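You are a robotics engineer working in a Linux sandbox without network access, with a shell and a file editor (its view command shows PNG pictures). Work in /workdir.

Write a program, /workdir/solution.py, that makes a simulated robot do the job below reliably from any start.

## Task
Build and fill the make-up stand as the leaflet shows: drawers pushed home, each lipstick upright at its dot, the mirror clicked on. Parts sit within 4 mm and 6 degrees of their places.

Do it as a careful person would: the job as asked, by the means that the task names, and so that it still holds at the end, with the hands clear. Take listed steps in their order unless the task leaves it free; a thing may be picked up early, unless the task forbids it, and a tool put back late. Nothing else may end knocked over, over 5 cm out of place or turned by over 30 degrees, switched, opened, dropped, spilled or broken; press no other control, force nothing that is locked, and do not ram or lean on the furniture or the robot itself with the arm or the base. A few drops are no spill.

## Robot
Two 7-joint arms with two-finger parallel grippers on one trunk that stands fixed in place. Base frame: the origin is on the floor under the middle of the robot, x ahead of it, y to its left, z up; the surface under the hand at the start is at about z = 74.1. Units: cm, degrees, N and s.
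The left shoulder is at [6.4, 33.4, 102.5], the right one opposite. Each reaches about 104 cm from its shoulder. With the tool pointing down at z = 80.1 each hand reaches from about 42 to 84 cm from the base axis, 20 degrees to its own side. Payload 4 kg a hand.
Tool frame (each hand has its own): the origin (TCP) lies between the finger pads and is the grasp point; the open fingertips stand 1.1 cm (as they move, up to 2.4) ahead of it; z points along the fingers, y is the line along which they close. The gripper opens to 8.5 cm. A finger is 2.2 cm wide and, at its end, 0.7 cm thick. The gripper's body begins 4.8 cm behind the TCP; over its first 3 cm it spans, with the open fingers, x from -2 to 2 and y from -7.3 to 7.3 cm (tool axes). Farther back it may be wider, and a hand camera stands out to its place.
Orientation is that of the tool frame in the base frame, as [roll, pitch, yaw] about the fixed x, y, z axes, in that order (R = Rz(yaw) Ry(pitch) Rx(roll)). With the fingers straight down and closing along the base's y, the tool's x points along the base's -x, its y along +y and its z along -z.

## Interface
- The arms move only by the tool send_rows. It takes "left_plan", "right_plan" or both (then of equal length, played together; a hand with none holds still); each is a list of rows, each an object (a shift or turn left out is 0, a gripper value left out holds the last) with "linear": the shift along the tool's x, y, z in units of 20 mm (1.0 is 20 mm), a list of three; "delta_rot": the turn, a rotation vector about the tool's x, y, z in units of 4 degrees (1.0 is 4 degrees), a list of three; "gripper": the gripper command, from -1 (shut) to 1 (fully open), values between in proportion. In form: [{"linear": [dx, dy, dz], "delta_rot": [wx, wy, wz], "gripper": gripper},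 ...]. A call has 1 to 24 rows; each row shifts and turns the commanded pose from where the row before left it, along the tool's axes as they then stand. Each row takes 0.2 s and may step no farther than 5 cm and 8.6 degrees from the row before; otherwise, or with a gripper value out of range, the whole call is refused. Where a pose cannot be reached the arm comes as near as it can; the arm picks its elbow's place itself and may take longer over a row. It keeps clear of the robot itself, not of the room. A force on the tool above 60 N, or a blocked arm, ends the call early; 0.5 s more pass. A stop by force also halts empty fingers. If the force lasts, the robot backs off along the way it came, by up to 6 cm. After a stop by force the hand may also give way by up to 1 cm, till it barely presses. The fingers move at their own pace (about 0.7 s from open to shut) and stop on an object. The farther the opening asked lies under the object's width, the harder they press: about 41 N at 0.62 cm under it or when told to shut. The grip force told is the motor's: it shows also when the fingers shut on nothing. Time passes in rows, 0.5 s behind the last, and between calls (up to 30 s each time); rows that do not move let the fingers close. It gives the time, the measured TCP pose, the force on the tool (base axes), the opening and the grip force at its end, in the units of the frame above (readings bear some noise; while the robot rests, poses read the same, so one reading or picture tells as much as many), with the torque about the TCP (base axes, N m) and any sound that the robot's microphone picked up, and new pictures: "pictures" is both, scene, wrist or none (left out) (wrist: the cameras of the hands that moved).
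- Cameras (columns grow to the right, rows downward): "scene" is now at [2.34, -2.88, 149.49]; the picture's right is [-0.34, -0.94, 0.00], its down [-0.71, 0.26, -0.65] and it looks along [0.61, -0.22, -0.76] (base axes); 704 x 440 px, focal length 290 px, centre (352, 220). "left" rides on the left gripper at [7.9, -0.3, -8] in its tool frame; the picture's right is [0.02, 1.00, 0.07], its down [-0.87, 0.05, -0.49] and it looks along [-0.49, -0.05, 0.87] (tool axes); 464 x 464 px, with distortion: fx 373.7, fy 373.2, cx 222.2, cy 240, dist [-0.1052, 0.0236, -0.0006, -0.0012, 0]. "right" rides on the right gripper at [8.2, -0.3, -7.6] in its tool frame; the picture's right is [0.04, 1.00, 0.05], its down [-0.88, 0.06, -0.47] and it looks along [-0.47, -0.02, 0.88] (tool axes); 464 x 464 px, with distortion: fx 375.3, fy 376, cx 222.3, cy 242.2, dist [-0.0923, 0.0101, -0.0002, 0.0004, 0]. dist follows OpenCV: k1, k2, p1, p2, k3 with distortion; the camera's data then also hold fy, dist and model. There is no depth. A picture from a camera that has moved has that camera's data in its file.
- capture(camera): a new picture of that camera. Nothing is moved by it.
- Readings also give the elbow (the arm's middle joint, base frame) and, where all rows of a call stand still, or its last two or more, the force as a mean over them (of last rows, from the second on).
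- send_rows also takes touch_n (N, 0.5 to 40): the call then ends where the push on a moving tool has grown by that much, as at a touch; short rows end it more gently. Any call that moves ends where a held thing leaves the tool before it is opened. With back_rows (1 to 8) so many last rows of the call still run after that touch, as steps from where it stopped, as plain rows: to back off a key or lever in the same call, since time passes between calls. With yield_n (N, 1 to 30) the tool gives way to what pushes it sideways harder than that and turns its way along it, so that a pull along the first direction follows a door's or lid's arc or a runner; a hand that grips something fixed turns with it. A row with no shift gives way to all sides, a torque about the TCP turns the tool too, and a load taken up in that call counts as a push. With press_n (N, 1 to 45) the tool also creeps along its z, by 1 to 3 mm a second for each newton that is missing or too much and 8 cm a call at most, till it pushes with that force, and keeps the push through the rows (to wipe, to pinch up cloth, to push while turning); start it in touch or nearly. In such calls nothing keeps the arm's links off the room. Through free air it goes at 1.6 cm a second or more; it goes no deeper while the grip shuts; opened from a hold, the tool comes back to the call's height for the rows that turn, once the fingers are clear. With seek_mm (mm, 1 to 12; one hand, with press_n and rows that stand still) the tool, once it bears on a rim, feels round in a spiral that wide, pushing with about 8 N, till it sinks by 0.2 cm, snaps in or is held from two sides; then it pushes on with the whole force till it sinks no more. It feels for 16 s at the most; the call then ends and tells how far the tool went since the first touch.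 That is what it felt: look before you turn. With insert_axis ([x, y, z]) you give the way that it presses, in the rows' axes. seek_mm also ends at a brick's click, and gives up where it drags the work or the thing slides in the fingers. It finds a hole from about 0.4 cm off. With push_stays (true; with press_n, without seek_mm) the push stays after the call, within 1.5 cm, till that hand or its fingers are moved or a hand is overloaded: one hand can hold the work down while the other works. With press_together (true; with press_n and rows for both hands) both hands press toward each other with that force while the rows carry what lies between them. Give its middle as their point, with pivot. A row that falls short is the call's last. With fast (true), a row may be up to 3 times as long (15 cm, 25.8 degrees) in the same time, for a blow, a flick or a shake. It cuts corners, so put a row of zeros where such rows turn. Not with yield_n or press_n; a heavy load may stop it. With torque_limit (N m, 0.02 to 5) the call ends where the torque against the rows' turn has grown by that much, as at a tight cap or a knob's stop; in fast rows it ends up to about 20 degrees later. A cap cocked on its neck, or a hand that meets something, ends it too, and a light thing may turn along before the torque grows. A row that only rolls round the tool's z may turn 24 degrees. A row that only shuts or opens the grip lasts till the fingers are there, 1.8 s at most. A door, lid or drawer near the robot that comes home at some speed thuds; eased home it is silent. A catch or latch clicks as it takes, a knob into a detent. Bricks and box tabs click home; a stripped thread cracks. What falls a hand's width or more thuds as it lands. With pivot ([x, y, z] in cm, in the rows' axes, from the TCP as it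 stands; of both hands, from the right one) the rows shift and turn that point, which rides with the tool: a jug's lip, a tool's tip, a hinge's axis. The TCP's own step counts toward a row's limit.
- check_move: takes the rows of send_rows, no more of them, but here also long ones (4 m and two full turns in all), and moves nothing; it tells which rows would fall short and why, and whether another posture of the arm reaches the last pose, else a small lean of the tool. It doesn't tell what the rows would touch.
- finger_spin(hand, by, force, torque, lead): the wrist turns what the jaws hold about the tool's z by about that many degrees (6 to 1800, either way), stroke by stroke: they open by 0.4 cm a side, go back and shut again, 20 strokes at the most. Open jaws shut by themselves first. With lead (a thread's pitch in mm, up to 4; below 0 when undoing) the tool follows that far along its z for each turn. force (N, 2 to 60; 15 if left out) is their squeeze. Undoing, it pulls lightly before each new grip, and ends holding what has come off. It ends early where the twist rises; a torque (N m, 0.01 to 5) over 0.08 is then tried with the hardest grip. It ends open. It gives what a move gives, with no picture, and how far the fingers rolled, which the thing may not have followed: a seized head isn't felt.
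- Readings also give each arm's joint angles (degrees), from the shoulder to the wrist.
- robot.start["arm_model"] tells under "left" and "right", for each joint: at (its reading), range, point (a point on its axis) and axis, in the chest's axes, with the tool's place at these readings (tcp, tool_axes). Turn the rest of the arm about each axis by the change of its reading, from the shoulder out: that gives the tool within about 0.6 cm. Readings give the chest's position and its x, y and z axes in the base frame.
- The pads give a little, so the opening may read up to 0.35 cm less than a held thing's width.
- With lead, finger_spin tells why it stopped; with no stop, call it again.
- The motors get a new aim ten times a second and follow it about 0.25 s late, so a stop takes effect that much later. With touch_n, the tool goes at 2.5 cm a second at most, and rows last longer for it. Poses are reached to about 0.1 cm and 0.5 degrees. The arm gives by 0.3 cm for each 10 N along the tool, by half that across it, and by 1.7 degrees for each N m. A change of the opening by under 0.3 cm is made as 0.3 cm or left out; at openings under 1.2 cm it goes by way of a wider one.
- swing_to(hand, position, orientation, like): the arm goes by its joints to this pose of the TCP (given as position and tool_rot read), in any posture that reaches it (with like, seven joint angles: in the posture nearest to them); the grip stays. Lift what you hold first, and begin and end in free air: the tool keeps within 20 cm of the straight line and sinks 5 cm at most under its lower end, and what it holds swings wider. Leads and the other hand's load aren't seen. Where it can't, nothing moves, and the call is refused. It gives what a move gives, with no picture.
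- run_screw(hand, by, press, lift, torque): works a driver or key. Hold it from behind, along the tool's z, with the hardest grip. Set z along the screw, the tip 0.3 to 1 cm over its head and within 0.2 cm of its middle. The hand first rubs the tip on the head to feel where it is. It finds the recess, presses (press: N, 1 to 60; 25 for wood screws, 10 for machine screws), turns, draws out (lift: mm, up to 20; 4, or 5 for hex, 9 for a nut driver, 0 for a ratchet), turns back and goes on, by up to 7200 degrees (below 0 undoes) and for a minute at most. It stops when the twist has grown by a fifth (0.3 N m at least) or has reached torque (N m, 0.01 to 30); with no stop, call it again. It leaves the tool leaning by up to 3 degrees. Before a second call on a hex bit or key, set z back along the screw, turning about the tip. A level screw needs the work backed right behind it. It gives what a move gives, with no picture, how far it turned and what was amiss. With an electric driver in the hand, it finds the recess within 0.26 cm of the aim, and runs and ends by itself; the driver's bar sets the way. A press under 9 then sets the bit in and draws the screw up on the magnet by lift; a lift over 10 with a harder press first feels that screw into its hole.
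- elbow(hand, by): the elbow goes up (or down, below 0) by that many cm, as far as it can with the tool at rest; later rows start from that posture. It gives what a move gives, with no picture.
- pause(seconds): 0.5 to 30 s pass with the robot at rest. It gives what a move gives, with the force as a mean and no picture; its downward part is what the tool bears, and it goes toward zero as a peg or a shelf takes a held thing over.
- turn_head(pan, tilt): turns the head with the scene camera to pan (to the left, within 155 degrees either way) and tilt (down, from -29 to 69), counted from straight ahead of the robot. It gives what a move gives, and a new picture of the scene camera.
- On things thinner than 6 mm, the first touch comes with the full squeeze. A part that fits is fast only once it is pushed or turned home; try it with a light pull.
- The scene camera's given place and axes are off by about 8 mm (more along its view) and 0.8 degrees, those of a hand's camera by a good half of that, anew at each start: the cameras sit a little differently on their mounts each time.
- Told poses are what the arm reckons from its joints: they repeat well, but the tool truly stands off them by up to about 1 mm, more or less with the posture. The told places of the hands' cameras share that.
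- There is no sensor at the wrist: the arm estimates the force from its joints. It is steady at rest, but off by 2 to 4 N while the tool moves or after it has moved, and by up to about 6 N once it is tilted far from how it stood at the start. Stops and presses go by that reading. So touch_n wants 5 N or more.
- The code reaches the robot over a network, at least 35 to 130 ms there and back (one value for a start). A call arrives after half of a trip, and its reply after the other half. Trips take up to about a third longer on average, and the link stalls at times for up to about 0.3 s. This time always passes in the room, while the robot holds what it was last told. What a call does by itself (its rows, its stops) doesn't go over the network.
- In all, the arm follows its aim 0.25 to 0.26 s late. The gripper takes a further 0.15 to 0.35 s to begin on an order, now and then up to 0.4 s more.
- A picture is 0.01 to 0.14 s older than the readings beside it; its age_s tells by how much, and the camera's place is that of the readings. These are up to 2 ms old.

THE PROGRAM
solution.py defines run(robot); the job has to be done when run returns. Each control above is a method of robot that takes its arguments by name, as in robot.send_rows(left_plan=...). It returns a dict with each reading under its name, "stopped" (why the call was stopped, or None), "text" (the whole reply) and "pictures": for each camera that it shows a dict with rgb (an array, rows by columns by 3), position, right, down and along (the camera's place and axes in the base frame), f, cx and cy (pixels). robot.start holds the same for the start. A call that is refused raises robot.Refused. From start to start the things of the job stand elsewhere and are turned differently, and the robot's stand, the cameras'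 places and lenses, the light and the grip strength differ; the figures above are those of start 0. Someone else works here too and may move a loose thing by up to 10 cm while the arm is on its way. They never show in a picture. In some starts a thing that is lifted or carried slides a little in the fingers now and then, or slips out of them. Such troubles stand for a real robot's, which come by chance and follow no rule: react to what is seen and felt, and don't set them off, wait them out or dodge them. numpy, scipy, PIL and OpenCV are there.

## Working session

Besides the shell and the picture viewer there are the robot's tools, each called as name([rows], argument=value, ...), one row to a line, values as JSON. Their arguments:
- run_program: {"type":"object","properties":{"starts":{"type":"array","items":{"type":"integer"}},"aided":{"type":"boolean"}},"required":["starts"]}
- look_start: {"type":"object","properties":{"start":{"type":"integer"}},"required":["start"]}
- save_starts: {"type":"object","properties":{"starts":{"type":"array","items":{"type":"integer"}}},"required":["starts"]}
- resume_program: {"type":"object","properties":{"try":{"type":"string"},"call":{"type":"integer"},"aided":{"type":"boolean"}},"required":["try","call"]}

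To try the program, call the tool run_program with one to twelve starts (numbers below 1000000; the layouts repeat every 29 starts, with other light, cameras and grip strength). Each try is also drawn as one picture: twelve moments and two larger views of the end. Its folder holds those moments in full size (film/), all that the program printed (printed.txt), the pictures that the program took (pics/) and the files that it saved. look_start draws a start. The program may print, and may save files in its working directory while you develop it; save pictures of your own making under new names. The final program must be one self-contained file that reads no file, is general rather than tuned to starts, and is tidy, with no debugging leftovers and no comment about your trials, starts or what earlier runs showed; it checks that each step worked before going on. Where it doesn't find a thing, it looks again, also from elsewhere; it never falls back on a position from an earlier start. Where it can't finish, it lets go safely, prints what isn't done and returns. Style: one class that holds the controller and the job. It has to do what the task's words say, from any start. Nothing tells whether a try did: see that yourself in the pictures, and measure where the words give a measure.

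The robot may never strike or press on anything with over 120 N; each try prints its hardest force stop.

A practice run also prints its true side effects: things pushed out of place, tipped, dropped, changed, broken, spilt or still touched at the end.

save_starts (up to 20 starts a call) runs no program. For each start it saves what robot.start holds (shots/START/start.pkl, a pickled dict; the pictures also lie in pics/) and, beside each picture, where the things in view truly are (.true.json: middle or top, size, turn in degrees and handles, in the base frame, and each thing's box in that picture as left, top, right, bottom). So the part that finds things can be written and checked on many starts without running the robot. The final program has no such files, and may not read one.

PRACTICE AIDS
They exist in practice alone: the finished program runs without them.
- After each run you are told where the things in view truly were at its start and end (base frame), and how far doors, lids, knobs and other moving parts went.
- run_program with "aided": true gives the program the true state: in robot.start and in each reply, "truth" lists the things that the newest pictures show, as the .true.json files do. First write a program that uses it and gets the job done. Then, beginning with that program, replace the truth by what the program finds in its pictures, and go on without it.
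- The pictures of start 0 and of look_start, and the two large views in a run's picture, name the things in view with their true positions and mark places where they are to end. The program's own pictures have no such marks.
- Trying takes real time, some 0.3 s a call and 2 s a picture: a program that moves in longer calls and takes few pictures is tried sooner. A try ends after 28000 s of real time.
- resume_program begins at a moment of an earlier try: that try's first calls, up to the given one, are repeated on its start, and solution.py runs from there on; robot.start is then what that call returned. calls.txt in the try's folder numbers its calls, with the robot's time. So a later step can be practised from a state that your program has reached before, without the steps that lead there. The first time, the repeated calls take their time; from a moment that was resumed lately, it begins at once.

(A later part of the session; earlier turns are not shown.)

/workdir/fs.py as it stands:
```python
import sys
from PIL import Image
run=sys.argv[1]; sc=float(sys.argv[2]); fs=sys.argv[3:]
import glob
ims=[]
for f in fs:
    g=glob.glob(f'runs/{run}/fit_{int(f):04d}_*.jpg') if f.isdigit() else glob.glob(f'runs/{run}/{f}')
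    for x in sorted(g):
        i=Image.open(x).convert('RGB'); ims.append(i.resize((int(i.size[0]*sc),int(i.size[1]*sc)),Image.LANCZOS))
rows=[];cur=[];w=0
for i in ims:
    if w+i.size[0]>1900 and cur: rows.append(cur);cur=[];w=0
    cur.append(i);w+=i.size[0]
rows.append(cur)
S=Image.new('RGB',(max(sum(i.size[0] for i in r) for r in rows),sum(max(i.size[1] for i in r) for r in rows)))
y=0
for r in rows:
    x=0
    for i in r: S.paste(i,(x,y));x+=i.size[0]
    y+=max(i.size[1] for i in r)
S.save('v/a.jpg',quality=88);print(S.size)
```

```bash
cd /workdir && cat src/m_job.py
```

```text
    # ------------------------------------------------------------ the job

    def loose(self, name=None):
        return [item for item in excluding(self.things, self.stand) if name in (None, item.name) and not item.hand]

    def lay_out_places(self):
        """The places of all parts, each with its step in the leaflet and its pose on the part that carries it."""
        def add(step, name, host, *seat):
            seat = pose(np.array(seat) * self.scale)
            self.places.append(Record(step=step, name=name, host=host, seat=seat, on_base=host.on_base @ seat, part=None))
            return self.places[-1]

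        base = Record(part=self.base, on_base=pose())
        for x in SLOTS:
            add(2, 'upright', base, x, SLOT_Y, BASE_TOP - TAB)
        add(3, 'back panel', base, 0, GROOVE_Y, BASE_TOP - TAB)
        deck = add(4, 'deck', base, 0, SLOT_Y, BASE_TOP + STOREY)
        for x in BAYS:
            add(5, 'drawer', base, x, DRAWER_Y, BASE_TOP)
        for shade, x in zip(SHADES, HOLES):
            add(6, shade + ' lipstick', deck, x, HOLE_Y, HOLE_FLOOR)
        for name, xs in CUPS.items():
            for x in xs:
                add(7, name, deck, x, CUP_Y, DECK_TOP)
        add(9, 'mirror', add(8, 'post', deck, 0, CUP_Y, DECK_TOP), 0, 0, POST_TOP)

    def open_places(self):
        return [place for place in self.places if not place.part]

    def plan_delivery(self, places, parts):
        """The cheapest plan to fill one of the places with one of the parts, or None."""
        best = None
        for planner, place, part in itertools.product((self.plan_carry, self.plan_handover), places, parts):
            limit = best.cost if best else np.inf
            if part.name != place.name or planner == self.plan_handover and limit < HANDOVER + 8:
                continue
            seat, points = seat_of(place), self.obstacles(self.stand + [part])
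            ends, way_in, extra = [seat], [shift(z=rise) @ seat for rise in (.1, 2, 4)], lambda hold: 0.
            if place.name == 'drawer':
                ends = [seat @ shift(y=-out * self.scale) for out in RELEASES]
                way_in = [seat @ shift(0, y - DRAWN_OUT * self.scale, z) for y, z in ((0, .15), (3, .15), (12, .15), (0, 4))]

                def extra(hold):
                    cost = 2 * hold.place + self.strain(hold.hand, (way_in[0] @ hold.grip.frame)[None])[0]
                    return cost + self.fit_hand(part, way_in[0], hold.grip, points)[0] if cost < np.inf else cost

            plan = self.clearance(part.shape, way_in, points, 1) > .5 and planner(part, ends, extra, limit)
            if plan:
                best, part.place = plan, place
        return best

    def plan_step(self):
        """A plan to fill one of the places that come next in the leaflet, or else to make room for that.
        What has fallen on the stand goes first."""
        step = min(place.step for place in self.open_places())
        places = [place for place in self.open_places() if place.step == step]
        floor_plan = [(item, points) for item, points in self.floor_plan() if item]
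        strays = self.in_the_way(floor_plan, [self.base.pose], FOOTPRINT, .1)
        plan = self.plan_delivery(places, strays) or self.plan_delivery(places, self.loose())
        if plan:
            log_plan(plan, plan.part, 'CHOSEN')  #D
            return plan
        wanted = KDTree(np.vstack([points for item, points in floor_plan if item.name == places[0].name]))
        in_front = self.in_the_way(floor_plan, [self.base.pose] * (places[0].name == 'drawer'), FORECOURT, 1.)
        gaps = [(item, wanted.query(points)[0].min()) for item, points in floor_plan if self.movable(item)]
        blockers = (list(filter(self.movable, strays + in_front)) or [item for item, gap in gaps if 0 < gap < 4]
                    or [item for item in self.loose(places[0].name) if not item.stays] or [item for item, gap in gaps if gap == 0])
        if not blockers:
            raise RuntimeError(f'no hand can bring the {places[0].name} to its place')
        return self.plan_aside(min(blockers, key=lambda item: item.shape.radius - self.fallen(item)))

    def read_dots(self):
        """Gives each hole in the holder to the lipstick whose colour its dot has."""
        deck, places = self.landmark(), [place for place in self.places if place.name.endswith('lipstick')]
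        dots = np.array([(x, DOT_Y, HOLDER_TOP) for x in HOLES]) * self.scale
        middles, spreads = np.array([COLOURS[shade] for shade in SHADES]).transpose(1, 0, 2)
        views = self.look_round(apply(deck.pose, dots.mean(0)), 30, 2)
        self.measure_at_stand(views, [], [])
        misfit = np.zeros((len(dots), len(SHADES)))
        for view in views:
            points = apply(deck.pose, dots)
            found = sample(tones(view), project(view, camera_of(view), points))
            misfit += visible(view, points, self.things)[:, None] * norm((found[:, None] - middles) / spreads, axis=2)
        if not misfit.all():
            raise RuntimeError('the dots are not all in sight')
        for place, shade in zip(places, linear_sum_assignment(misfit)[1]):
            place.name = SHADES[shade] + ' lipstick'
        log('DOTS', [place.name[:4] for place in places], np.diag(misfit), (misfit + 99 * np.eye(6)).min(1))  #D
        self.dots_read = True

    def carry_out(self, plan):
        part, hand = plan.part, plan.put.hand
        self.fetch(plan)
        if not part.place:
            return self.set_down(part, plan.put)
        misheld = apart(inverse(part.pose), part.grip.frame)[0] > 2
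        if part.name != 'drawer' and (misheld or plan.failures):
            put = self.best_hold(part, self.present_holds(part, [seat_of(part.place)]), self.obstacles())
            if misheld and not put:
                return self.lay_down(part)
            plan.put = put or plan.put
        self.heard = ''
        (self.slide_in if part.name == 'drawer' else self.insert)(part, plan.put)
        if part.name == 'mirror':
            self.click_on(part)
        self.let_go(hand, plan.put.opening)
        if part.name != 'drawer':
            self.look_over(part, hand)
            if not self.seated(part):
                raise RuntimeError(f'the {part.name} does not sit right')
        return self.put_in(part)

    def put_in(self, part):
        self.stand.append(part)
        part.place.part = part

    def open_drawers(self):
        return [part for part in self.stand if part.name == 'drawer' and not self.seated(part)]

    def advance(self):
        """Does the next piece of the work."""
        if not any(map(self.held, SIDES)):
            self.plan = None
            if self.open_drawers():
                return self.push_home(self.open_drawers()[0])
            if self.landmark() is not self.base and not self.dots_read:
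                return self.read_dots()
            self.way = (self.way or self.plan_stand()) if self.stand[-1].name == 'upright' else None
            rest = (self.way or [])[1:]
            blockers = list(filter(self.movable, self.in_the_way(self.floor_plan(), rest, FOOTPRINT, 1.3)))
            hold = rest and not blockers and self.plan_drag()
            if hold:
                return self.drag(hold)
            self.plan = self.plan_aside(blockers[0]) if blockers else self.plan_step()
            part, take = self.plan.part, self.plan.take
            if not self.approach(part, take):
                return None
            way = part.name == 'deck' and part.place and self.plan.cost > HANDOVER and self.plan_pull(part, take)
            if way:
                return self.pull(part, take, way)
        return self.carry_out(self.plan)

    # ------------------------------------------------------------ mishaps

    def still_there(self, item, views):
        """Whether a thing is about where it was, if need be by a closer look; brings its pose up to date."""
        before, upward = item.pose, abs(item.pose[2, :3])
        spread = self.spread(item, np.r_[.25 - .15 * upward, 1 + upward])
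        result = fit(item, views, spread, self.things)
        log('still', item.name, result.support, result.amount, difference(before, item.pose))  #D
        if result.support > SURE + .1 and result.amount > 15:
            return True
        item.pose = before
        views = self.look_round(apply(before, item.shape.centre), 22 + item.shape.radius, 2)
        if self.measure(views, [item], [spread])[0] > SURE:
            return True
        item.pose = before
        return support(sightings(views, [item], self.things))[1] < 15

    def take_out(self, item):
        """Notes that a thing has no place in the stand."""
        self.stand = excluding(self.stand, [item])
        for place in self.places:
            place.part = None if place.part is item else place.part

    def lose(self, item):
        item.pose, item.hand = self.where(item), None
        self.take_out(item)
        self.things = excluding(self.things, [item])
        self.lost.append(item)

    def inspect_stand(self, views):
        """Checks that the stand is where it was, and that each part on top or in front sits in its place."""
        landmark = self.landmark()
        before, parts = landmark.pose, list(itertools.takewhile(lambda part: part is not landmark, self.stand[::-1]))
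        close = self.look_round(before[:3, 3] + 3 * Z, 36, 4)
        views += close
        after = landmark.pose if self.still_there(landmark, close) else None
        if after is None:
            known, self.things = self.things, excluding(self.things, self.stand)
            try:
                after = self.find(landmark.name, views, before[:3, 3], [(shift(z=before[2, 3] - self.height), 0.)], .28).pose
            finally:
                self.things = known
        landmark.pose = before
        self.shift_stand(after @ inverse(before))
        self.measure_at_stand(close, [], [])
        covered = any(deck.pose[2, 3] > self.height + STOREY for deck in self.loose('deck'))
        for part in () if covered else parts:
            if not self.still_there(part, close):
                self.lose(part)
            elif not self.seated(part) and part.name not in ('drawer', 'mirror'):
                log('UNSEATED', part.name, self.misplacement(part))  #D
                self.take_out(part)

    def find_again(self, item, views):
        """Finds a thing that has gone from where it was, be it standing, leaning, lying or fallen into its seat."""
        kind, near = self.kinds[item.name], np.r_[apply(item.pose, item.shape.centre)[:2], self.height + 2]
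        close = self.look_round(near, 32, 3)
        views += close
        if self.awaited(item) and apart(item.pose, seat_of(item.place))[0] < 13:
            outs = range(13 if item.name == 'drawer' else 1)
            self.best_guess(close, item, [seat_of(item.place) @ shift(y=-out) for out in outs], 2 * IN_STAND)
            if self.measure(close, [item], [IN_STAND])[0] > SURE + .05:
                return self.things.append(item)
        stances = [(kind.stance, kind.sunk)] + [(resting(kind.shape, fall), 0.) for fall in kind.falls]
        perches = [(shift(z=z * self.scale) @ stance, 0.) for stance, _ in stances[1:] for z in LEDGES
                   if abs(stance[2, :2]).max() > .99 or z in LEDGES[1:3]]
        found = self.find(item.name, views, near, stances, perches=perches, height_doubt=.4, tilt_doubt=6)
        found.pose[2, 3] += max(self.height - apply(found.pose, kind.shape.corners)[..., 2].min(), 0)
        if item.name in PANELS and apply(found.pose, kind.shape.corners)[..., 2].max() < self.height + 1.8:
            self.flatten(found, views)
        log('REFOUND', found.name, found.pose)  #D
        log_fit(self, 'refound', views[-3:], [found])  #D

    def flatten(self, panel, views):
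        """Takes a lying panel for flat on the table unless the views speak against that; its two faces are easily mixed up."""
        axes = panel.pose[:3, :3]
        level = resting(panel.shape, aligning(axes @ np.round(axes[2]), Z) @ pose(axes=axes))
        flat, upward = shift(*apply(panel.pose, panel.shape.centre)[:2], self.height) @ level, abs(level[2, :3])
        self.best_guess(views, panel, [flat, panel.pose], np.r_[.3 - .28 * upward, .1 + 2 * upward])

    def fallen(self, item):
        return item.pose[2, 2] < .95 or item.pose[2, 3] > self.height + 1.3

    def awaited(self, item):
        """Whether the place that a thing was last meant for is ready and free."""
        return item.place and item.place.host.part and not item.place.part

    def take_stock(self):
        """Looks at the whole table again after a mishap, and finds what has fallen or has been moved."""
        for item in self.held('left') + self.held('right'):
            self.play({item.hand: [self.aims[item.hand]] * 5}, 0)
            if self.opening(item.hand) < .06:
                self.lose(item)
            elif item.name != 'drawer' and self.room(item.hand, self.aims[item.hand], self.obstacles()) < .2:  # still in a seat
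                self.move(item.hand, shift(z=4) @ self.aims[item.hand], step=.4, touch_n=20)
        for item in self.loose():
            push = item.stays and self.fallen(item) and self.plan_nudge(item)
            if push:
                item.stays = False
                self.nudge(*push)
        self.park_both()
        views = self.sweep()
        self.inspect_stand(views)
        for item in self.loose():
            if item.name != 'leaflet' and not self.still_there(item, views):
                self.lose(item)
        while self.lost:
            self.find_again(self.lost[0], views)
            self.lost.pop(0)
        for item in filter(self.awaited, self.loose()):
            in_bay = item.name == 'drawer' and (abs(self.misplacement(item)) < [1, 12.5, 1, 12, 5, 8]).all()
            if in_bay or self.seated(item) and (item.name != 'mirror' or self.clicked()):
                self.put_in(item)
        if self.way and len(self.way) > 1:
            self.way = None
        for item in self.held('left') + self.held('right'):
            if self.plan.failures > 2 or item.place and item.place.step > self.open_places()[0].step:
                self.lay_down(item)

    def lay_down(self, item):
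        """Puts a held thing on a free spot of the table: standing, or else lying, or else tilted as it is."""
        tilted = inverse(levelled(self.where(item), 0)) @ self.where(item)
        for fall in self.rests(item) + [tilted]:
            spots, costs = self.free_spots(item, fall)
            put = self.best_hold(item, self.present_holds(item, spots), self.obstacles(), 70, lambda hold: costs[hold.place])
            if put:
                self.set_down(item, put)
                if fall is tilted:
                    raise RuntimeError(f'the {item.name} may have toppled')
                return
        raise RuntimeError(f'the {item.name} cannot be put down')

    def put_anywhere(self, item):
        """Takes a held thing over the table and lets it go where it first bears on something."""
        hand, inland = item.hand, self.margins > min(item.shape.radius, self.margins.max() - 1)
        ways = GRID_ORIGIN + CELL * np.argwhere(inland) - self.where(item)[:2, 3]
        self.travel(hand, shift(*min(ways, key=norm)) @ self.aims[hand])
        self.move(hand, shift(z=self.height + 3 - self.aims[hand][2, 3]) @ self.aims[hand], step=.5, touch_n=7)
        self.let_go(hand, self.opening(hand) + 2)

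    def withdraw(self):
        """Puts down what the hands hold, and takes the arms out of the way."""
        for put_down in (self.lay_down, self.put_anywhere):
            for item in self.held('left') + self.held('right'):
                with contextlib.suppress(*self.troubles):
                    put_down(item)
            with contextlib.suppress(*self.troubles):
                self.park_both()

    def work(self):
        """Goes on with the job from wherever it stands."""
        if not self.stand:
            self.survey()
            self.size_grips()
            self.stand = [self.base]
            self.lay_out_places()
        for _ in range(3 * len(self.places)):
            if self.open_places() or self.open_drawers():
                log_point(self, len(self.stand))  #D
                self.advance()
        log_point(self, 'end')  #D
        self.plan = None
        self.inspect_stand([])
        log('FINAL', *[w for part in self.stand[1:] for w in (part.name[:4], round(norm(self.misplacement(part)[:3]), 2), round(norm(self.misplacement(part)[3:])))])  #D
        if self.open_places() or self.open_drawers():
            raise RuntimeError('a part is not in its place')

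    def run(self):
        checked, mishaps = False, []  # for each mishap, how many parts were in place
        while not checked and mishaps.count(len(self.stand)) < ATTEMPTS and len(mishaps) < 5 * ATTEMPTS:
            try:
                if mishaps and self.stand:
                    self.take_stock()
                self.work()
                checked = True
            except self.troubles as trouble:
                print(f'Mishap: {trouble}.')
                log('MISHAP', trouble, '>'.join(f.name for f in traceback.extract_tb(trouble.__traceback__)[1:])); log_point(self, 'mishap')  #D
                mishaps.append(len(self.stand))
                if self.plan:
                    self.plan.take.grip.cost += 4
                    self.plan.failures += 1
        self.withdraw()
        undone = [item.name for item in self.open_drawers() + self.open_places()] if self.stand else ['the whole stand']
        undone = undone[:1] + [f'{len(undone) - 1} more'] * (len(undone) > 1)  #D
        print('The stand is built and filled.' if checked else f'Not done: {", ".join(undone) or "the last check"}.')
```

```bash
cd /workdir && diff -r src src_062 && echo same; cat src/e_find.py; grep -n "def sample" -A8 src/*.py; cat t_find.py; cat dry.py
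```

```text
same


# ---------------------------------------------------------------- finding things by their colours
# A colour is told against the table's: log ratios of red to green and of green to blue, and log brightness.

COLOURS = {  # name: (middle, spread)
    'table': ((0, 0, -.1), (.07, .08, .25)), 'white': ((.03, .05, .45), (.08, .1, .17)),
    'dark': ((.28, .22, -.6), (.13, .12, .35)), 'pale': ((.2, .45, .42), (.12, .14, .2)),
    'wood': ((.25, .52, 0), (.14, .22, .5)), 'brass': ((.25, .62, -.3), (.15, .27, .5)),
    'gleam': ((.26, .7, -.3), (.15, .27, .5)), 'gold': ((.35, .9, -.35), (.2, .42, .5)),
    'ebony': ((.24, .23, -1.22), (.18, .22, .3)),
    'pink': ((.42, .01, .15), (.14, .09, .35)), 'sable': ((.3, .23, -.26), (.1, .1, .3)),
    'cream': ((.14, .21, .22), (.1, .1, .3)), 'teal': ((-.62, .02, -.6), (.3, .14, .35)),
    'ruby': ((1.05, -.04, -.05), (.33, .33, .35)), 'rose': ((.48, -.17, .18), (.14, .1, .35)),
    'coral': ((.59, .46, .27), (.15, .24, .3)), 'plum': ((.49, -.57, -.32), (.2, .2, .35)),
    'cocoa': ((.39, .25, -.47), (.14, .13, .3)), 'onyx': ((.04, .02, -1.15), (.14, .14, .3))}
RIVALS = {'gleam': {'dark': 1}, 'gold': {'dark': .3}, **dict.fromkeys(SHADES, dict.fromkeys(SHADES, 1))}  # with their weights
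CELL = .4
GRID_ORIGIN, GRID_CELLS = np.array([20., -90.]), (248, 464)


def cells_of(points):
    return tuple(np.clip(np.rint((points[:, :2] - GRID_ORIGIN) / CELL), 0, np.array(GRID_CELLS) - 1).astype(int).T)


def within(radius, place):
    return norm(GRID_ORIGIN + CELL * np.stack(np.indices(GRID_CELLS), -1) - place[:2], axis=2) < radius


def distance_map(points):
    """How far each cell lies outside the area that the points span."""
    hull = cv2.convexHull(np.int32(cells_of(points)).T[:, ::-1].copy())
    return CELL * cv2.distanceTransform(cv2.fillConvexPoly(np.ones(GRID_CELLS, np.uint8), hull, 0), cv2.DIST_L2, 3)


def table_colour(views, height):
    """The commonest colour that one camera sees at the table's height, as log RGB."""
    points = np.stack(np.meshgrid(np.arange(50., 90), np.arange(-45., 50), height), -1).reshape(-1, 3)
    logs = np.log(4 + np.vstack([sample(view.smooth, project(view, camera_of(view), points))[visible(view, points, [])]
                                 for view in views]))
    hues = logs - logs.mean(1, keepdims=True)
    alike = max((norm(hues - hue, axis=1) < .05 for hue in hues[::len(hues) // 200 + 1]), key=np.sum)
    return hues[alike].mean(0) + np.median(logs[alike].mean(1))


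def uncovered(view, things):
    """A mask of the pixels that show neither a hand nor one of the things."""
    mask, camera = np.ones(view.smooth.shape[:2], np.uint8), camera_of(view)
    for blocker in list(things) + view.hands:
        corners = apply(placed(blocker, view), blocker.shape.corners)
        for pixels in project(view, camera, corners[apply(inverse(camera), corners)[..., 2].min(1) > 1]):
            cv2.fillConvexPoly(mask, cv2.convexHull(np.clip(pixels, -3000, 3000).astype(np.int32)), 0)
    return cv2.erode(mask, np.ones((3, 3)))


def tones(view):
    """A view's colours against the table's, with the fall of the light over the picture taken out."""
    if view.tones is None:
        red, green, blue = cv2.split(np.log(view.smooth + 4) - view.mount.table.astype(np.float32))
        level = np.maximum(np.maximum(red, green), blue)
        bare = (np.hypot(red - green, green - blue) < .1) * (abs(level) < .8) * uncovered(view, [])
        sums = cv2.GaussianBlur(cv2.resize(np.dstack([bare * level, bare]), (29, 29), interpolation=cv2.INTER_AREA), (0, 0), 3)
        level -= cv2.resize(sums[..., 0] / (sums[..., 1] + .03), level.shape[::-1])
        view.tones = np.dstack([red - green, green - blue, level])
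    return view.tones


def likeness(values, colour):
    """How surely each of the tones is that colour, rather than the table's, a rival's or some other."""
    def closeness(name):
        middle, spread = np.float32(COLOURS[name])
        return np.exp(-.5 * np.minimum((values - middle) ** 2 @ spread ** -2, 50))

    rivals = {colour: 1, 'table': 1, **RIVALS.get(colour, {})}
    return closeness(colour) / (sum(weight * closeness(name) for name, weight in rivals.items()) + .02)


def showing(view, look):
    """How surely each pixel shows a colour, or is near an edge."""
    if look != 'edge':
        return likeness(tones(view), look)
    contrast = norm(cv2.morphologyEx(view.smooth, cv2.MORPH_GRADIENT, np.ones((5, 5))), axis=2)
    return contrast ** 2 / (contrast ** 2 + 35 ** 2)


def layer_maker(views, known, height, area=1, doubt=.6):
    """Returns a function that maps, over an area of the table, where all views show a colour at a height above it."""
    masks = [uncovered(view, known) for view in views]
    knots = GRID_ORIGIN + CELL * (8 * np.stack(np.indices(np.array(GRID_CELLS) // 8), -1) + 3.5)

    @functools.lru_cache(maxsize=None)
    def pictures(colour):
        return [np.dstack([np.uint8(255 * showing(view, colour)) * mask, 255 * mask]) for view, mask in zip(views, masks)]

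    @functools.lru_cache(maxsize=None)
    def layer(colour, z):
        points = np.dstack([knots, np.full(knots.shape[:2], height + z)])
        grids = [np.clip(project(view, camera_of(view), points), -9999, 9999).astype(np.float32) for view in views]
        sums = sum(np.float32(cv2.remap(picture, cv2.resize(grid, GRID_CELLS[::-1]), None, cv2.INTER_LINEAR))
                   for grid, picture in zip(grids, pictures(colour)))
        return area * sums[..., 0] / (sums[..., 1] + 255 * doubt)

    return layer


def table_area(views, height):
    """The cells that lie on the table top."""
    bare = np.uint8(layer_maker(views, [], height, doubt=.05)('table', 0) > .42)
    bare = cv2.morphologyEx(bare, cv2.MORPH_OPEN, np.ones((7, 7)))
    count, labels, stats, _ = cv2.connectedComponentsWithStats(bare)
    patches = [label for label in range(1, count) if stats[label, cv2.CC_STAT_AREA] > .15 * bare.sum()]
    return cv2.fillConvexPoly(0 * bare, cv2.convexHull(cv2.findNonZero(np.uint8(np.isin(labels, patches)))), 1)


def spread_out(points, count):
    """So many of the points that lie far from each other."""
    chosen, distances = [], np.full(len(points), np.inf)
    for _ in range(min(count, len(points))):
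        chosen.append(distances.argmax())
        distances = np.minimum(distances, norm(points - points[chosen[-1]], axis=1))
    return points[chosen]


def marks_of(body, stance, sunk, with_edges):
    """Weighted points at which a shape so standing shows each of its colours, and points beside it where it doesn't."""
    points, normals = apply(stance, body.skin), body.normals @ stance[:3, :3].T
    looks = np.select([(body.colours == 'wood') & (normals[:, 2] > .7), body.colours == 'brass'], ['pale', 'gleam'], body.colours)
    usable = (looks != '') & (body.skin[:, 2] >= sunk) & (normals[:, 2] > np.where(np.isin(looks, ('wood', 'white')), .4, -.4))
    patches = {look: (points[own], (points - .2 * normals)[own]) for look in np.unique(looks[usable]) for own in [usable & (looks == look)]}
    if with_edges:
        edges = apply(stance, body.points) + body.radii[:, None] * np.cross(Z, stance[:3, 2])
        patches['edge'] = edges, edges
    shares, marks = np.sqrt([len(outer) for outer, _ in patches.values()]), []
    for (colour, (outer, inner)), share in zip(patches.items(), shares / shares.sum()):
        beside = np.vstack([outer + apply(turn(Z, angle), X) for angle in range(0, 360, 45)])
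        beside = beside[KDTree(outer[:, :2]).query(beside[:, :2])[0] > .9]
        for places, weight in ((inner, share), (beside, -.8 * share)):
            places = spread_out(places, int(40 * share) + 1)
            marks += [Record(place=place, colour=colour, weight=np.float32(weight / len(places))) for place in places]
    return marks


def proposals(marks, period, layer, area):
    """Yields the level poses in an area at which the marks are met best, each with its score."""
    places = np.array([mark.place for mark in marks])
    rows, columns = np.nonzero(area)
    corner = np.array([rows.min(), columns.min()])
    area = area[corner[0]:rows.max() + 1, corner[1]:columns.max() + 1]
    yaws = np.arange(0, period, min(15., 45 / norm(places[:, :2], axis=1).max()))
    scores = np.zeros((len(yaws),) + area.shape, np.float32)
    turns = np.array([turn(Z, yaw)[:2, :3] for yaw in yaws])
    for mark in marks:
        padded = mark.weight * np.pad(layer(mark.colour, round(mark.place[2] / .7) * .7), 90)
        for score, (i, j) in zip(scores, np.rint(turns @ mark.place / CELL).astype(int) + corner + 90):
            score += padded[i:i + area.shape[0], j:j + area.shape[1]]
    scores *= area
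    while True:
        k, i, j = np.unravel_index(scores.argmax(), scores.shape)
        yield scores[k, i, j], shift(*(GRID_ORIGIN + CELL * (corner + (i, j)))) @ turn(Z, yaws[k])
        scores[abs(wrapped(yaws - yaws[k], period)) < min(25, period / 8), max(i - 4, 0):i + 5, max(j - 4, 0):j + 5] = 0


def colour_match(subject, views, others):
    """How well the views show each of a thing's colours where it should be; a colour out of sight counts as doubtful."""
    body = subject.shape
    _, labels, counts = np.unique(body.colours, return_inverse=True, return_counts=True)
    picks = np.flatnonzero(~np.isin(body.colours, ('', 'white')) & (body.skin[:, 2] >= subject.sunk)
                           & (np.random.default_rng(0).random(len(labels)) < 250 / counts[labels]))
    found = {colour: [.2] for colour in body.colours[picks]}
    for view in views if found else ():
        frame, camera = placed(subject, view), camera_of(view, subject)
        points = apply(frame, body.skin[picks])
        seen = (body.normals[picks] @ frame[:3, :3].T * unit(camera[:3, 3] - points)).sum(1) > .3
        seen &= visible(view, points, [subject] + excluding(others, [subject]), subject)
        for colour in set(body.colours[picks][seen]):
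            pixels = project(view, camera, points[seen & (body.colours[picks] == colour)])
            found[colour].extend(likeness(sample(tones(view), pixels), colour))
    return np.prod([np.mean(values) ** (1 / len(found)) for values in found.values()]) if found else .72
src/d_edge.py:43:def sample(image, pixels):
src/d_edge.py-44-    grid = np.clip(pixels, -9, 9999).astype(np.float32)
src/d_edge.py-45-    values = cv2.remap(image, grid.reshape(len(grid), -1, 2), None, cv2.INTER_LINEAR, borderMode=cv2.BORDER_REPLICATE)
src/d_edge.py-46-    return values.reshape(pixels.shape[:-1] + image.shape[2:])
src/d_edge.py-47-
src/d_edge.py-48-
src/d_edge.py-49-def unhidden(eye, points, blockers):
src/d_edge.py-50-    """Which points an eye sees past the blockers, given as (shape, pose, margin)."""
src/d_edge.py-51-    seen, rays = np.ones(len(points), bool), unit(points - eye)
import dev
from dev import *
def at(run,call):
    """builder at a saved point with the present kinds"""
    d=pickle.load(open(f'/workdir/runs/{run}/state_{call}.pkl','rb')); p=StandBuilder.__new__(StandBuilder); p.__dict__.update(d); s=p.scale; p.kinds=all_kinds(); p.scale=1.; p.resize(s); p.robot=None; p.awkward=[]; p.pushes=[]
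    p.__dict__.setdefault('bounds',ConvexHull(np.vstack([p.obstacles()]+[(shoulder(h),p.parks[h][:3,3]) for h in SIDES])[:,:2]).equations)
    for t in p.things+p.lost: t.shape=p.kinds[t.name].shape
    return p
def views(p,run,a,b): return [v for v in tape_views(p,run,b) if v.call>a]
import sys,os; os.environ['OMP_NUM_THREADS']=os.environ['OPENBLAS_NUM_THREADS']='1'
import dev
from dev import *
class Dry(StandBuilder):
    def picture(self,hand):
        return Record(told=self.tool(hand)@self.mounts[hand].told,name=hand)
    def lower(self,*a): r=super().lower(*a); self.state["stopped"]="touch"; return r
    def approach(self,part,hold): b=part.pose; super().approach(part,hold); part.pose=b; return True
    def measure(self,views,items,spreads,*a,**k):
        for t in items:
            if not t.hand and getattr(t,'place',None) and t.name!='drawer':
                S=min(seat_of(t.place)@self.kinds[t.name].turns,key=lambda f:apart(f,t.pose)[1])
                if apart(S,t.pose)[0]<.5: t.pose=S
        if len(views)<2 and len(items)>1: self.blind.append(items[0].name)
        return [1.]*len(items)
    def grasp(self,part,hold): self.w=hold.grip.width; super().grasp(part,hold); self.w=0; self.grasps+=1
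    def best_guess(self,*a): pass
    def advance(self):
        if len(self.stand)>int(os.environ.get('UPTO',99)): raise EOFError
        return super().advance()
    def read_dots(self): self.dots_read=True
    def inspect_stand(self,*a): pass
class Fake:
    class Refused(Exception): pass
    def __init__(self,p): self.p=p; self.rows=0
    def check_move(self,**kw): return dict(text='')
    def elbow(self,**kw): return self.p.state
    def send_rows(self,**kw):
        p=self.p; s=dict(p.state,stopped=None,text='',heard='snap'); LOG.calls+=1
        for h in SIDES:
            if h+'_plan' in kw:
                T=p.tool(h)
                for r in kw[h+'_plan']:
                    st=np.r_[np.array(r['linear'])*2,np.array(r['delta_rot'])*4]; assert norm(st[:3])<5 and norm(st[3:])<8.6,st
                    T=nudged(T,st); self.rows+=1
                    if 'gripper' in r: s[h+'_opening']=max((r['gripper']+1)/2*8.5,p.w if r['gripper']==-1 else 0)
                s[h+'_position']=T[:3,3]; s[h+'_tool_rot']=Rotation.from_matrix(T[:3,:3]).as_euler('xyz',degrees=True); s[h+'_joint angles']=posture(h,[T])[0]
        return s
def one(i):
    LOG.file=open(f'/workdir/w/dry{i}.txt','w'); LOG.calls=0; LOG.t0=t0=time.time(); dev.log_point=lambda s,*w: log('POINT',*w); dev.log_play=lambda *a:0; dev.sightings=lambda *a:0; dev.support=lambda *a:(1,99); dev.fit=lambda *a:Record(support=1,amount=99)
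    p=ready(f'/workdir/w/{i}.pkl'); p.__class__=Dry; p.robot=Fake(p); p.w=0; p.grasps=0; p.blind=[]; p.state=dict(p.state)
    for h,side in SIDES.items():
        p.parks[h]=shift(44,side*max(44,side*p.base.pose[1,3]+42),108)@FINGERS_DOWN; T=p.aims[h]=p.parks[h].copy()
        p.state.update({h+'_position':T[:3,3],h+'_tool_rot':Rotation.from_matrix(T[:3,:3]).as_euler('xyz',degrees=True),h+'_joint angles':posture(h,[T])[0]})
    c=GRID_ORIGIN+2*CELL*np.argwhere((distance_map(np.vstack([apply(t.pose,t.shape.skin[norm(t.shape.skin,axis=1)<3.5]) for t in p.things if t.name in PANELS]))<1.4)[::2,::2]); p.holders=np.vstack([p.holders]+[np.c_[c,np.full(len(c),p.height+z)] for z in (.9,2.6)])
    p.bounds=ConvexHull(np.vstack([p.obstacles()]+[(shoulder(h),p.parks[h][:3,3]) for h in SIDES])[:,:2]).equations
    err=''
    try: p.work()
    except EOFError: err=' | '.join(' '.join(l.split()[2:]).replace('CHOSEN deck ','')[:48]+(' H' if 'meet [' in l else '') for l in open(LOG.file.name) if 'CHOSEN deck' in l or 'PULL' in l)
    except Exception as e: err=repr(e)+' in '+'>'.join(f.name for f in traceback.extract_tb(e.__traceback__)[2:]); log(traceback.format_exc()); pickle.dump({k:v for k,v in p.__dict__.items() if k!='robot'},open(f'/workdir/w/fail{i}.pkl','wb'))
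    L=open(LOG.file.name).read().split('\n'); C=[l.split() for l in L if 'CHOSEN' in l]
    hard=[f"{w[3]}{float(w[-1]):.0f}{'' if w[-3]=='None' else 'H'}" for w in C if float(w[-1])>24]
    faults=[round(float(l.split()[5]),1) for l in L if 'travel fault' in l and float(l.split()[5])>4]
    return f"{i}: {len(p.stand)-1}/19 grasps {p.grasps} drags {sum('DRAG' in l for l in L)} rows {p.robot.rows} {time.time()-t0:.0f}s {' '.join(hard)} faults {faults} {'blind '+str(p.blind) if p.blind else ''} {err}"
if __name__=='__main__':
    import multiprocessing as mp
    ids=sys.argv[1:] or sorted((os.path.basename(f)[:-4] for f in glob.glob('/workdir/w/[0-9]*.pkl')),key=int)
    with mp.Pool(2) as P:
        for r in P.imap(one,ids): print(r,flush=True)
```

```bash
cd /workdir && cat mis.sh lg.sh; ./mis.sh 062_start152 14 3 | cut -c1-220 | head -70
```

```text
#!/bin/bash
# usage: mis.sh run [before] [after]
W=${W:-190} ./lg.sh $1 0 99999 | awk '!($2=="still" && $(NF-7)>.55)' | grep -v 'POINT' | grep -B${2:-3} -A${3:-3} 'MISHAP' | sed 's/work>advance>//; s/carry_out>//'
#!/bin/bash
# usage: lg.sh run from to [all]
f=/workdir/runs/$1/log.txt
awk -v a=$2 -v b=$3 '($1>=a && $1<=b) || /^[A-Z][a-zA-Z]*Error/' $f | if [ -z "$4" ]; then grep -v '   \. \|look_at\|s plan '; else cat; fi | cut -d' ' -f1,3- | cut -c1-${W:-170}
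760 measure post 0.64 [0.07 0.03 0 -0.58 -0.87 -0.43] deck 0.70 [0 -0.03 0 0.03 -0.03 -0.05] [-0.02 -0.04 0 0.02 -0.04 0]
760 PLACED post [0.01 -0.02 -0.05 0.26 0.82 -0.44]
760 CHOSEN mirror left [0 0 6.7] 0 1.37 3.60 left [0 0 6.7] 0 0.23 3.60 meet None cost 1.60
765 measure mirror 0.71 [0.04 -0.01 0.01 -0.1 -0.01 0]
774 measure mirror 0.71 [-0.08 0.01 -0.05 0.09 0.27 -0.01] post 0.61 [0.01 0.01 0 0.17 -0.12 -0.32] deck 0.71 [0.01 0.01 0 0.02 -0.02 -0.01] [-0.03 -0.04 0 0.04 -0.03 0.01]
779 short mirror 0.17
783 press [0.01 0.03 0.02 0.3 -0.16 0.17] [-2.5, 2.0, 22.6] snap
788 measure mirror 0.72 [0.07 -0.12 -0.07 -0.17 0.95 0.37] deck 0.70 [-0.03 -0.01 -0.01 0 0 0.01] [-0.02 -0.04 0.01 0.03 -0.04 0]
788 PLACED mirror [0.11 -0.08 0 -0.07 0.99 0.53]
803 measure deck 0.71 [0 0.02 -0.03 0 0.03 -0.05] [0.03 -0.01 0 0 0.04 -0.01] [-0.03 0 -0.04 0.03 0.01 0.01] [0 0 0 -0.02 0.01 -0.01]
803 still drawer 0.53 22.84 [-0.07 0.1 0.01 0.04 0.02 -0.15]
808 measure drawer 0.47 [0.03 -0.02 0.03 -0.2 -0.03 -0.15] [-0.02 -0.02 -0.01 0.04 -0.03 -0.01]
815 measure drawer 0.61 [0.03 0.09 -0.02 1.51 -0.47 -0.53] [0 0 0 0 0 0]
815 FINAL upri 0.13 1 upri 0.04 1 upri 0.02 1 back 0.12 1 deck 0.06 1 draw 0.21 2 rose 0.06 0 plum 0.15 1 onyx 0.06 1 coco 0.05 1 ruby 0.06 1 cora 0.06 1 shad 0.04 2 shad 0.07 1 powd 0.06 1 
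815 MISHAP a part is not in its place work
853 measure deck 0.68 [0.01 0 -0.03 -0.03 -0.2 -0.07] [0.07 0.04 -0.03 -0.04 0.04 -0.05] [0.04 -0.05 -0.1 -0.05 0.09 0.03] [0.01 0.03 -0.03 -0.03 0.02 -0.03]
861 measure drawer 0.48 [-0.05 0.04 -0.03 0.11 -0.05 -0.01] [0 0 0 0.01 0 0] [-0.01 0 0 0 -0.02 -0.01]
861 likeliest drawer 0.08 59 [46.83 -7.02 78.66]
861 likeliest drawer 0.09 59 [59.25 8.57 81.46]
863 likeliest drawer 0.08 59 [47.54 -8.81 78.59]
863 likeliest drawer 0.11 59 [54.16 8.23 79.24]
868 likeliest drawer 0.08 59 [41.57 -2.61 79.37]
868 likeliest drawer 0.09 59 [59.27 7.02 81.56]
892 likeliest drawer 0.14 59 [38.55 -47.13 79.1]
892 likeliest drawer 0.09 59 [59.77 7.35 81.5]
899 likeliest drawer 0.13 59 [37.75 -38.17 79.3]
899 likeliest drawer 0.09 59 [59.77 7.35 81.5]
923 likeliest drawer 0.12 59 [38.78 -40.16 79.98]
923 likeliest drawer 0.08 59 [53.72 9.71 79.88]
930 MISHAP the drawer is nowhere to be seen take_stock>find_again>find
968 measure deck 0.69 [0.01 -0.01 -0.02 -0.05 -0.16 -0.09] [0.05 0.04 -0.03 -0.04 0.03 -0.03] [0.04 -0.04 -0.1 -0.05 0.08 0.02] [0.02 0.02 -0.06 -0.02 0.04 -0.02]
976 measure drawer 0.47 [-0.12 0.08 -0.08 -0.03 0.15 0.12] [0 0 0 0 0 0] [-0.02 -0.01 0 0.02 -0.03 -0.01]
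976 likeliest drawer 0.08 59 [46.86 -7.1 78.59]
976 likeliest drawer 0.09 59 [54.65 4 82.68]
978 likeliest drawer 0.08 59 [46.82 -6.79 78.65]
978 likeliest drawer 0.10 59 [54.22 8.42 79.24]
983 likeliest drawer 0.08 59 [42.5 -3.17 79.81]
983 likeliest drawer 0.11 59 [60.02 5.68 82.65]
1007 likeliest drawer 0.14 59 [34.69 -37.82 79.58]
1007 likeliest drawer 0.09 59 [53.98 2.6 83.17]
1014 ELBOW right [22 33 80 101 -30 88 -7] [-29 17 0 99 -5 76 -41]
1016 likeliest drawer 0.13 59 [38.37 -38.37 79.86]
1016 likeliest drawer 0.09 59 [53.98 2.6 83.17]
1040 likeliest drawer 0.12 59 [41.02 -42.82 74.75]
1040 likeliest drawer 0.09 59 [53.69 8.98 80.15]
1047 MISHAP the drawer is nowhere to be seen take_stock>find_again>find
1085 measure deck 0.69 [0.01 -0.01 -0.03 -0.04 -0.18 -0.09] [0.06 0.04 -0.03 -0.03 0.05 -0.04] [0.04 -0.05 -0.09 -0.03 0.08 0.02] [0.01 0.02 -0.06 -0.03 0.05 -0.03]
1093 measure drawer 0.50 [-0.13 0.11 -0.05 0.23 0.3 0.09] [-0.01 0 0 0 -0.01 0] [-0.01 -0.02 -0.01 0.04 -0.02 -0.01]
1093 likeliest drawer 0.07 59 [53.56 -7.98 79.48]
1093 likeliest drawer 0.09 59 [55.57 8.59 85.94]
1095 likeliest drawer 0.08 59 [46.76 -6.84 78.54]
1095 likeliest drawer 0.10 59 [59.54 6.44 81.32]
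1100 likeliest drawer 0.08 59 [47.44 -10.05 78.45]
1100 likeliest drawer 0.11 59 [53.71 8.23 79.55]
1124 likeliest drawer 0.15 59 [33.2 -43.6 78.78]
1124 likeliest drawer 0.09 59 [53.93 2.31 83.28]
1131 ELBOW right [19 32 77 99 -30 88 -8] [-30 18 0 97 -4 77 -40]
1133 likeliest drawer 0.12 59 [37.85 -46.91 79.77]
1133 likeliest drawer 0.09 59 [53.93 2.31 83.28]
1157 likeliest drawer 0.13 59 [33.02 -44.83 78.94]
1157 likeliest drawer 0.12 59 [54.99 5.2 79.19]
1165 MISHAP the drawer is nowhere to be seen take_stock>find_again>find
1204 measure deck 0.68 [0.01 -0.01 -0.02 -0.03 -0.18 -0.12] [0.06 0.04 -0.02 -0.06 0.06 -0.05] [0.03 -0.05 -0.1 -0.04 0.08 0.03] [0.02 0.03 -0.03 -0.05 0.03 -0.02]
1212 measure drawer 0.50 [-0.11 0.08 -0.03 0.26 0.23 0.03] [0 -0.01 0 0.01 0 0] [-0.01 -0.02 -0.01 0.03 -0.02 -0.01]
1212 likeliest drawer 0.09 59 [47.97 -12.05 78.54]
1212 likeliest drawer 0.10 59 [53.59 8.75 79.98]
1214 likeliest drawer 0.08 59 [47.88 -11.31 78.76]
1214 likeliest drawer 0.10 59 [54.61 4.61 83.48]
1221 likeliest drawer 0.07 59 [41.7 -2.83 79.74]
1221 likeliest drawer 0.10 59 [55.17 3.36 78.15]
```

```bash
cd /workdir && python fs.py 062_start152 .5 803 808 815; grep -n "^SURE\|^FOUND\|SURE" src/*.py | cut -c1-170; grep -n "def support" -A16 src/d_edge.py; grep -h "still drawer" runs/06[0-2]*/log.txt | awk '{print $5}' | sort -n | head -30 | tr '\n' ' '
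```

```text
(1856, 928)
src/f_move.py:17:FOUND = .43  # edge support times colour match from which a thing counts as seen
src/f_move.py:18:SURE = .5  # edge support from which a measurement counts
src/h_hold.py:49:        if share < SURE - .05:
src/j_put.py:29:        if self.measure(views, [part], [spread])[0] < SURE - .1 * (self.kinds[part.name].symmetry > 2):
src/j_put.py:107:        trials = [(SURE, before)]
src/j_put.py:109:            if trials[-1][0] < SURE + .1:
src/j_put.py:113:        return share > SURE
src/j_put.py:271:        if self.measure_at_stand(views, [part], [IN_STAND])[0] < SURE:
src/m_job.py:152:        if result.support > SURE + .1 and result.amount > 15:
src/m_job.py:156:        if self.measure(views, [item], [spread])[0] > SURE:
src/m_job.py:205:            if self.measure(close, [item], [IN_STAND])[0] > SURE + .05:
197:def support(all_seen):
198-    """How well the pictures show the expected edges, those along each axis counting alike, and how much should be in sight."""
199-    met, total = np.zeros((2, 3))
200-    for seen in all_seen:
201-        match(seen, 1.)
202-        weights = seen.weights[:, None] * seen.tangents ** 2
203-        met += seen.strength * np.exp(-.5 * (seen.offsets / 1.2) ** 2) @ weights
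204-        total += weights.sum(0)
205-    return np.cbrt(np.prod((met + 6 * met.sum() / max(total.sum(), 1e-9)) / (total + 6))), total.sum()
206-
207-
208-def fit(subject, views, spread, others=(), wide=True):
209-    """Fits a thing's pose to the views; returns its support, the amount in sight and the pose's covariance."""
210-    free = [(subject, np.asarray(spread, float), subject.pose)]
211-    all_seen = sightings(views, [subject], others)
212-    if wide and all_seen:
213-        search(all_seen, subject, spread, lambda seen: leverage(seen, placed(subject, seen.view)))
0.10 0.29 0.53 0.53 0.54 0.54 0.54 0.55 0.55 0.55 0.55 0.56 0.57 0.58 0.59 0.59 0.59 0.59 0.60 0.61 0.61 0.62 0.63 0.63 0.63 0.64 0.64 0.64 0.64 0.65 
```

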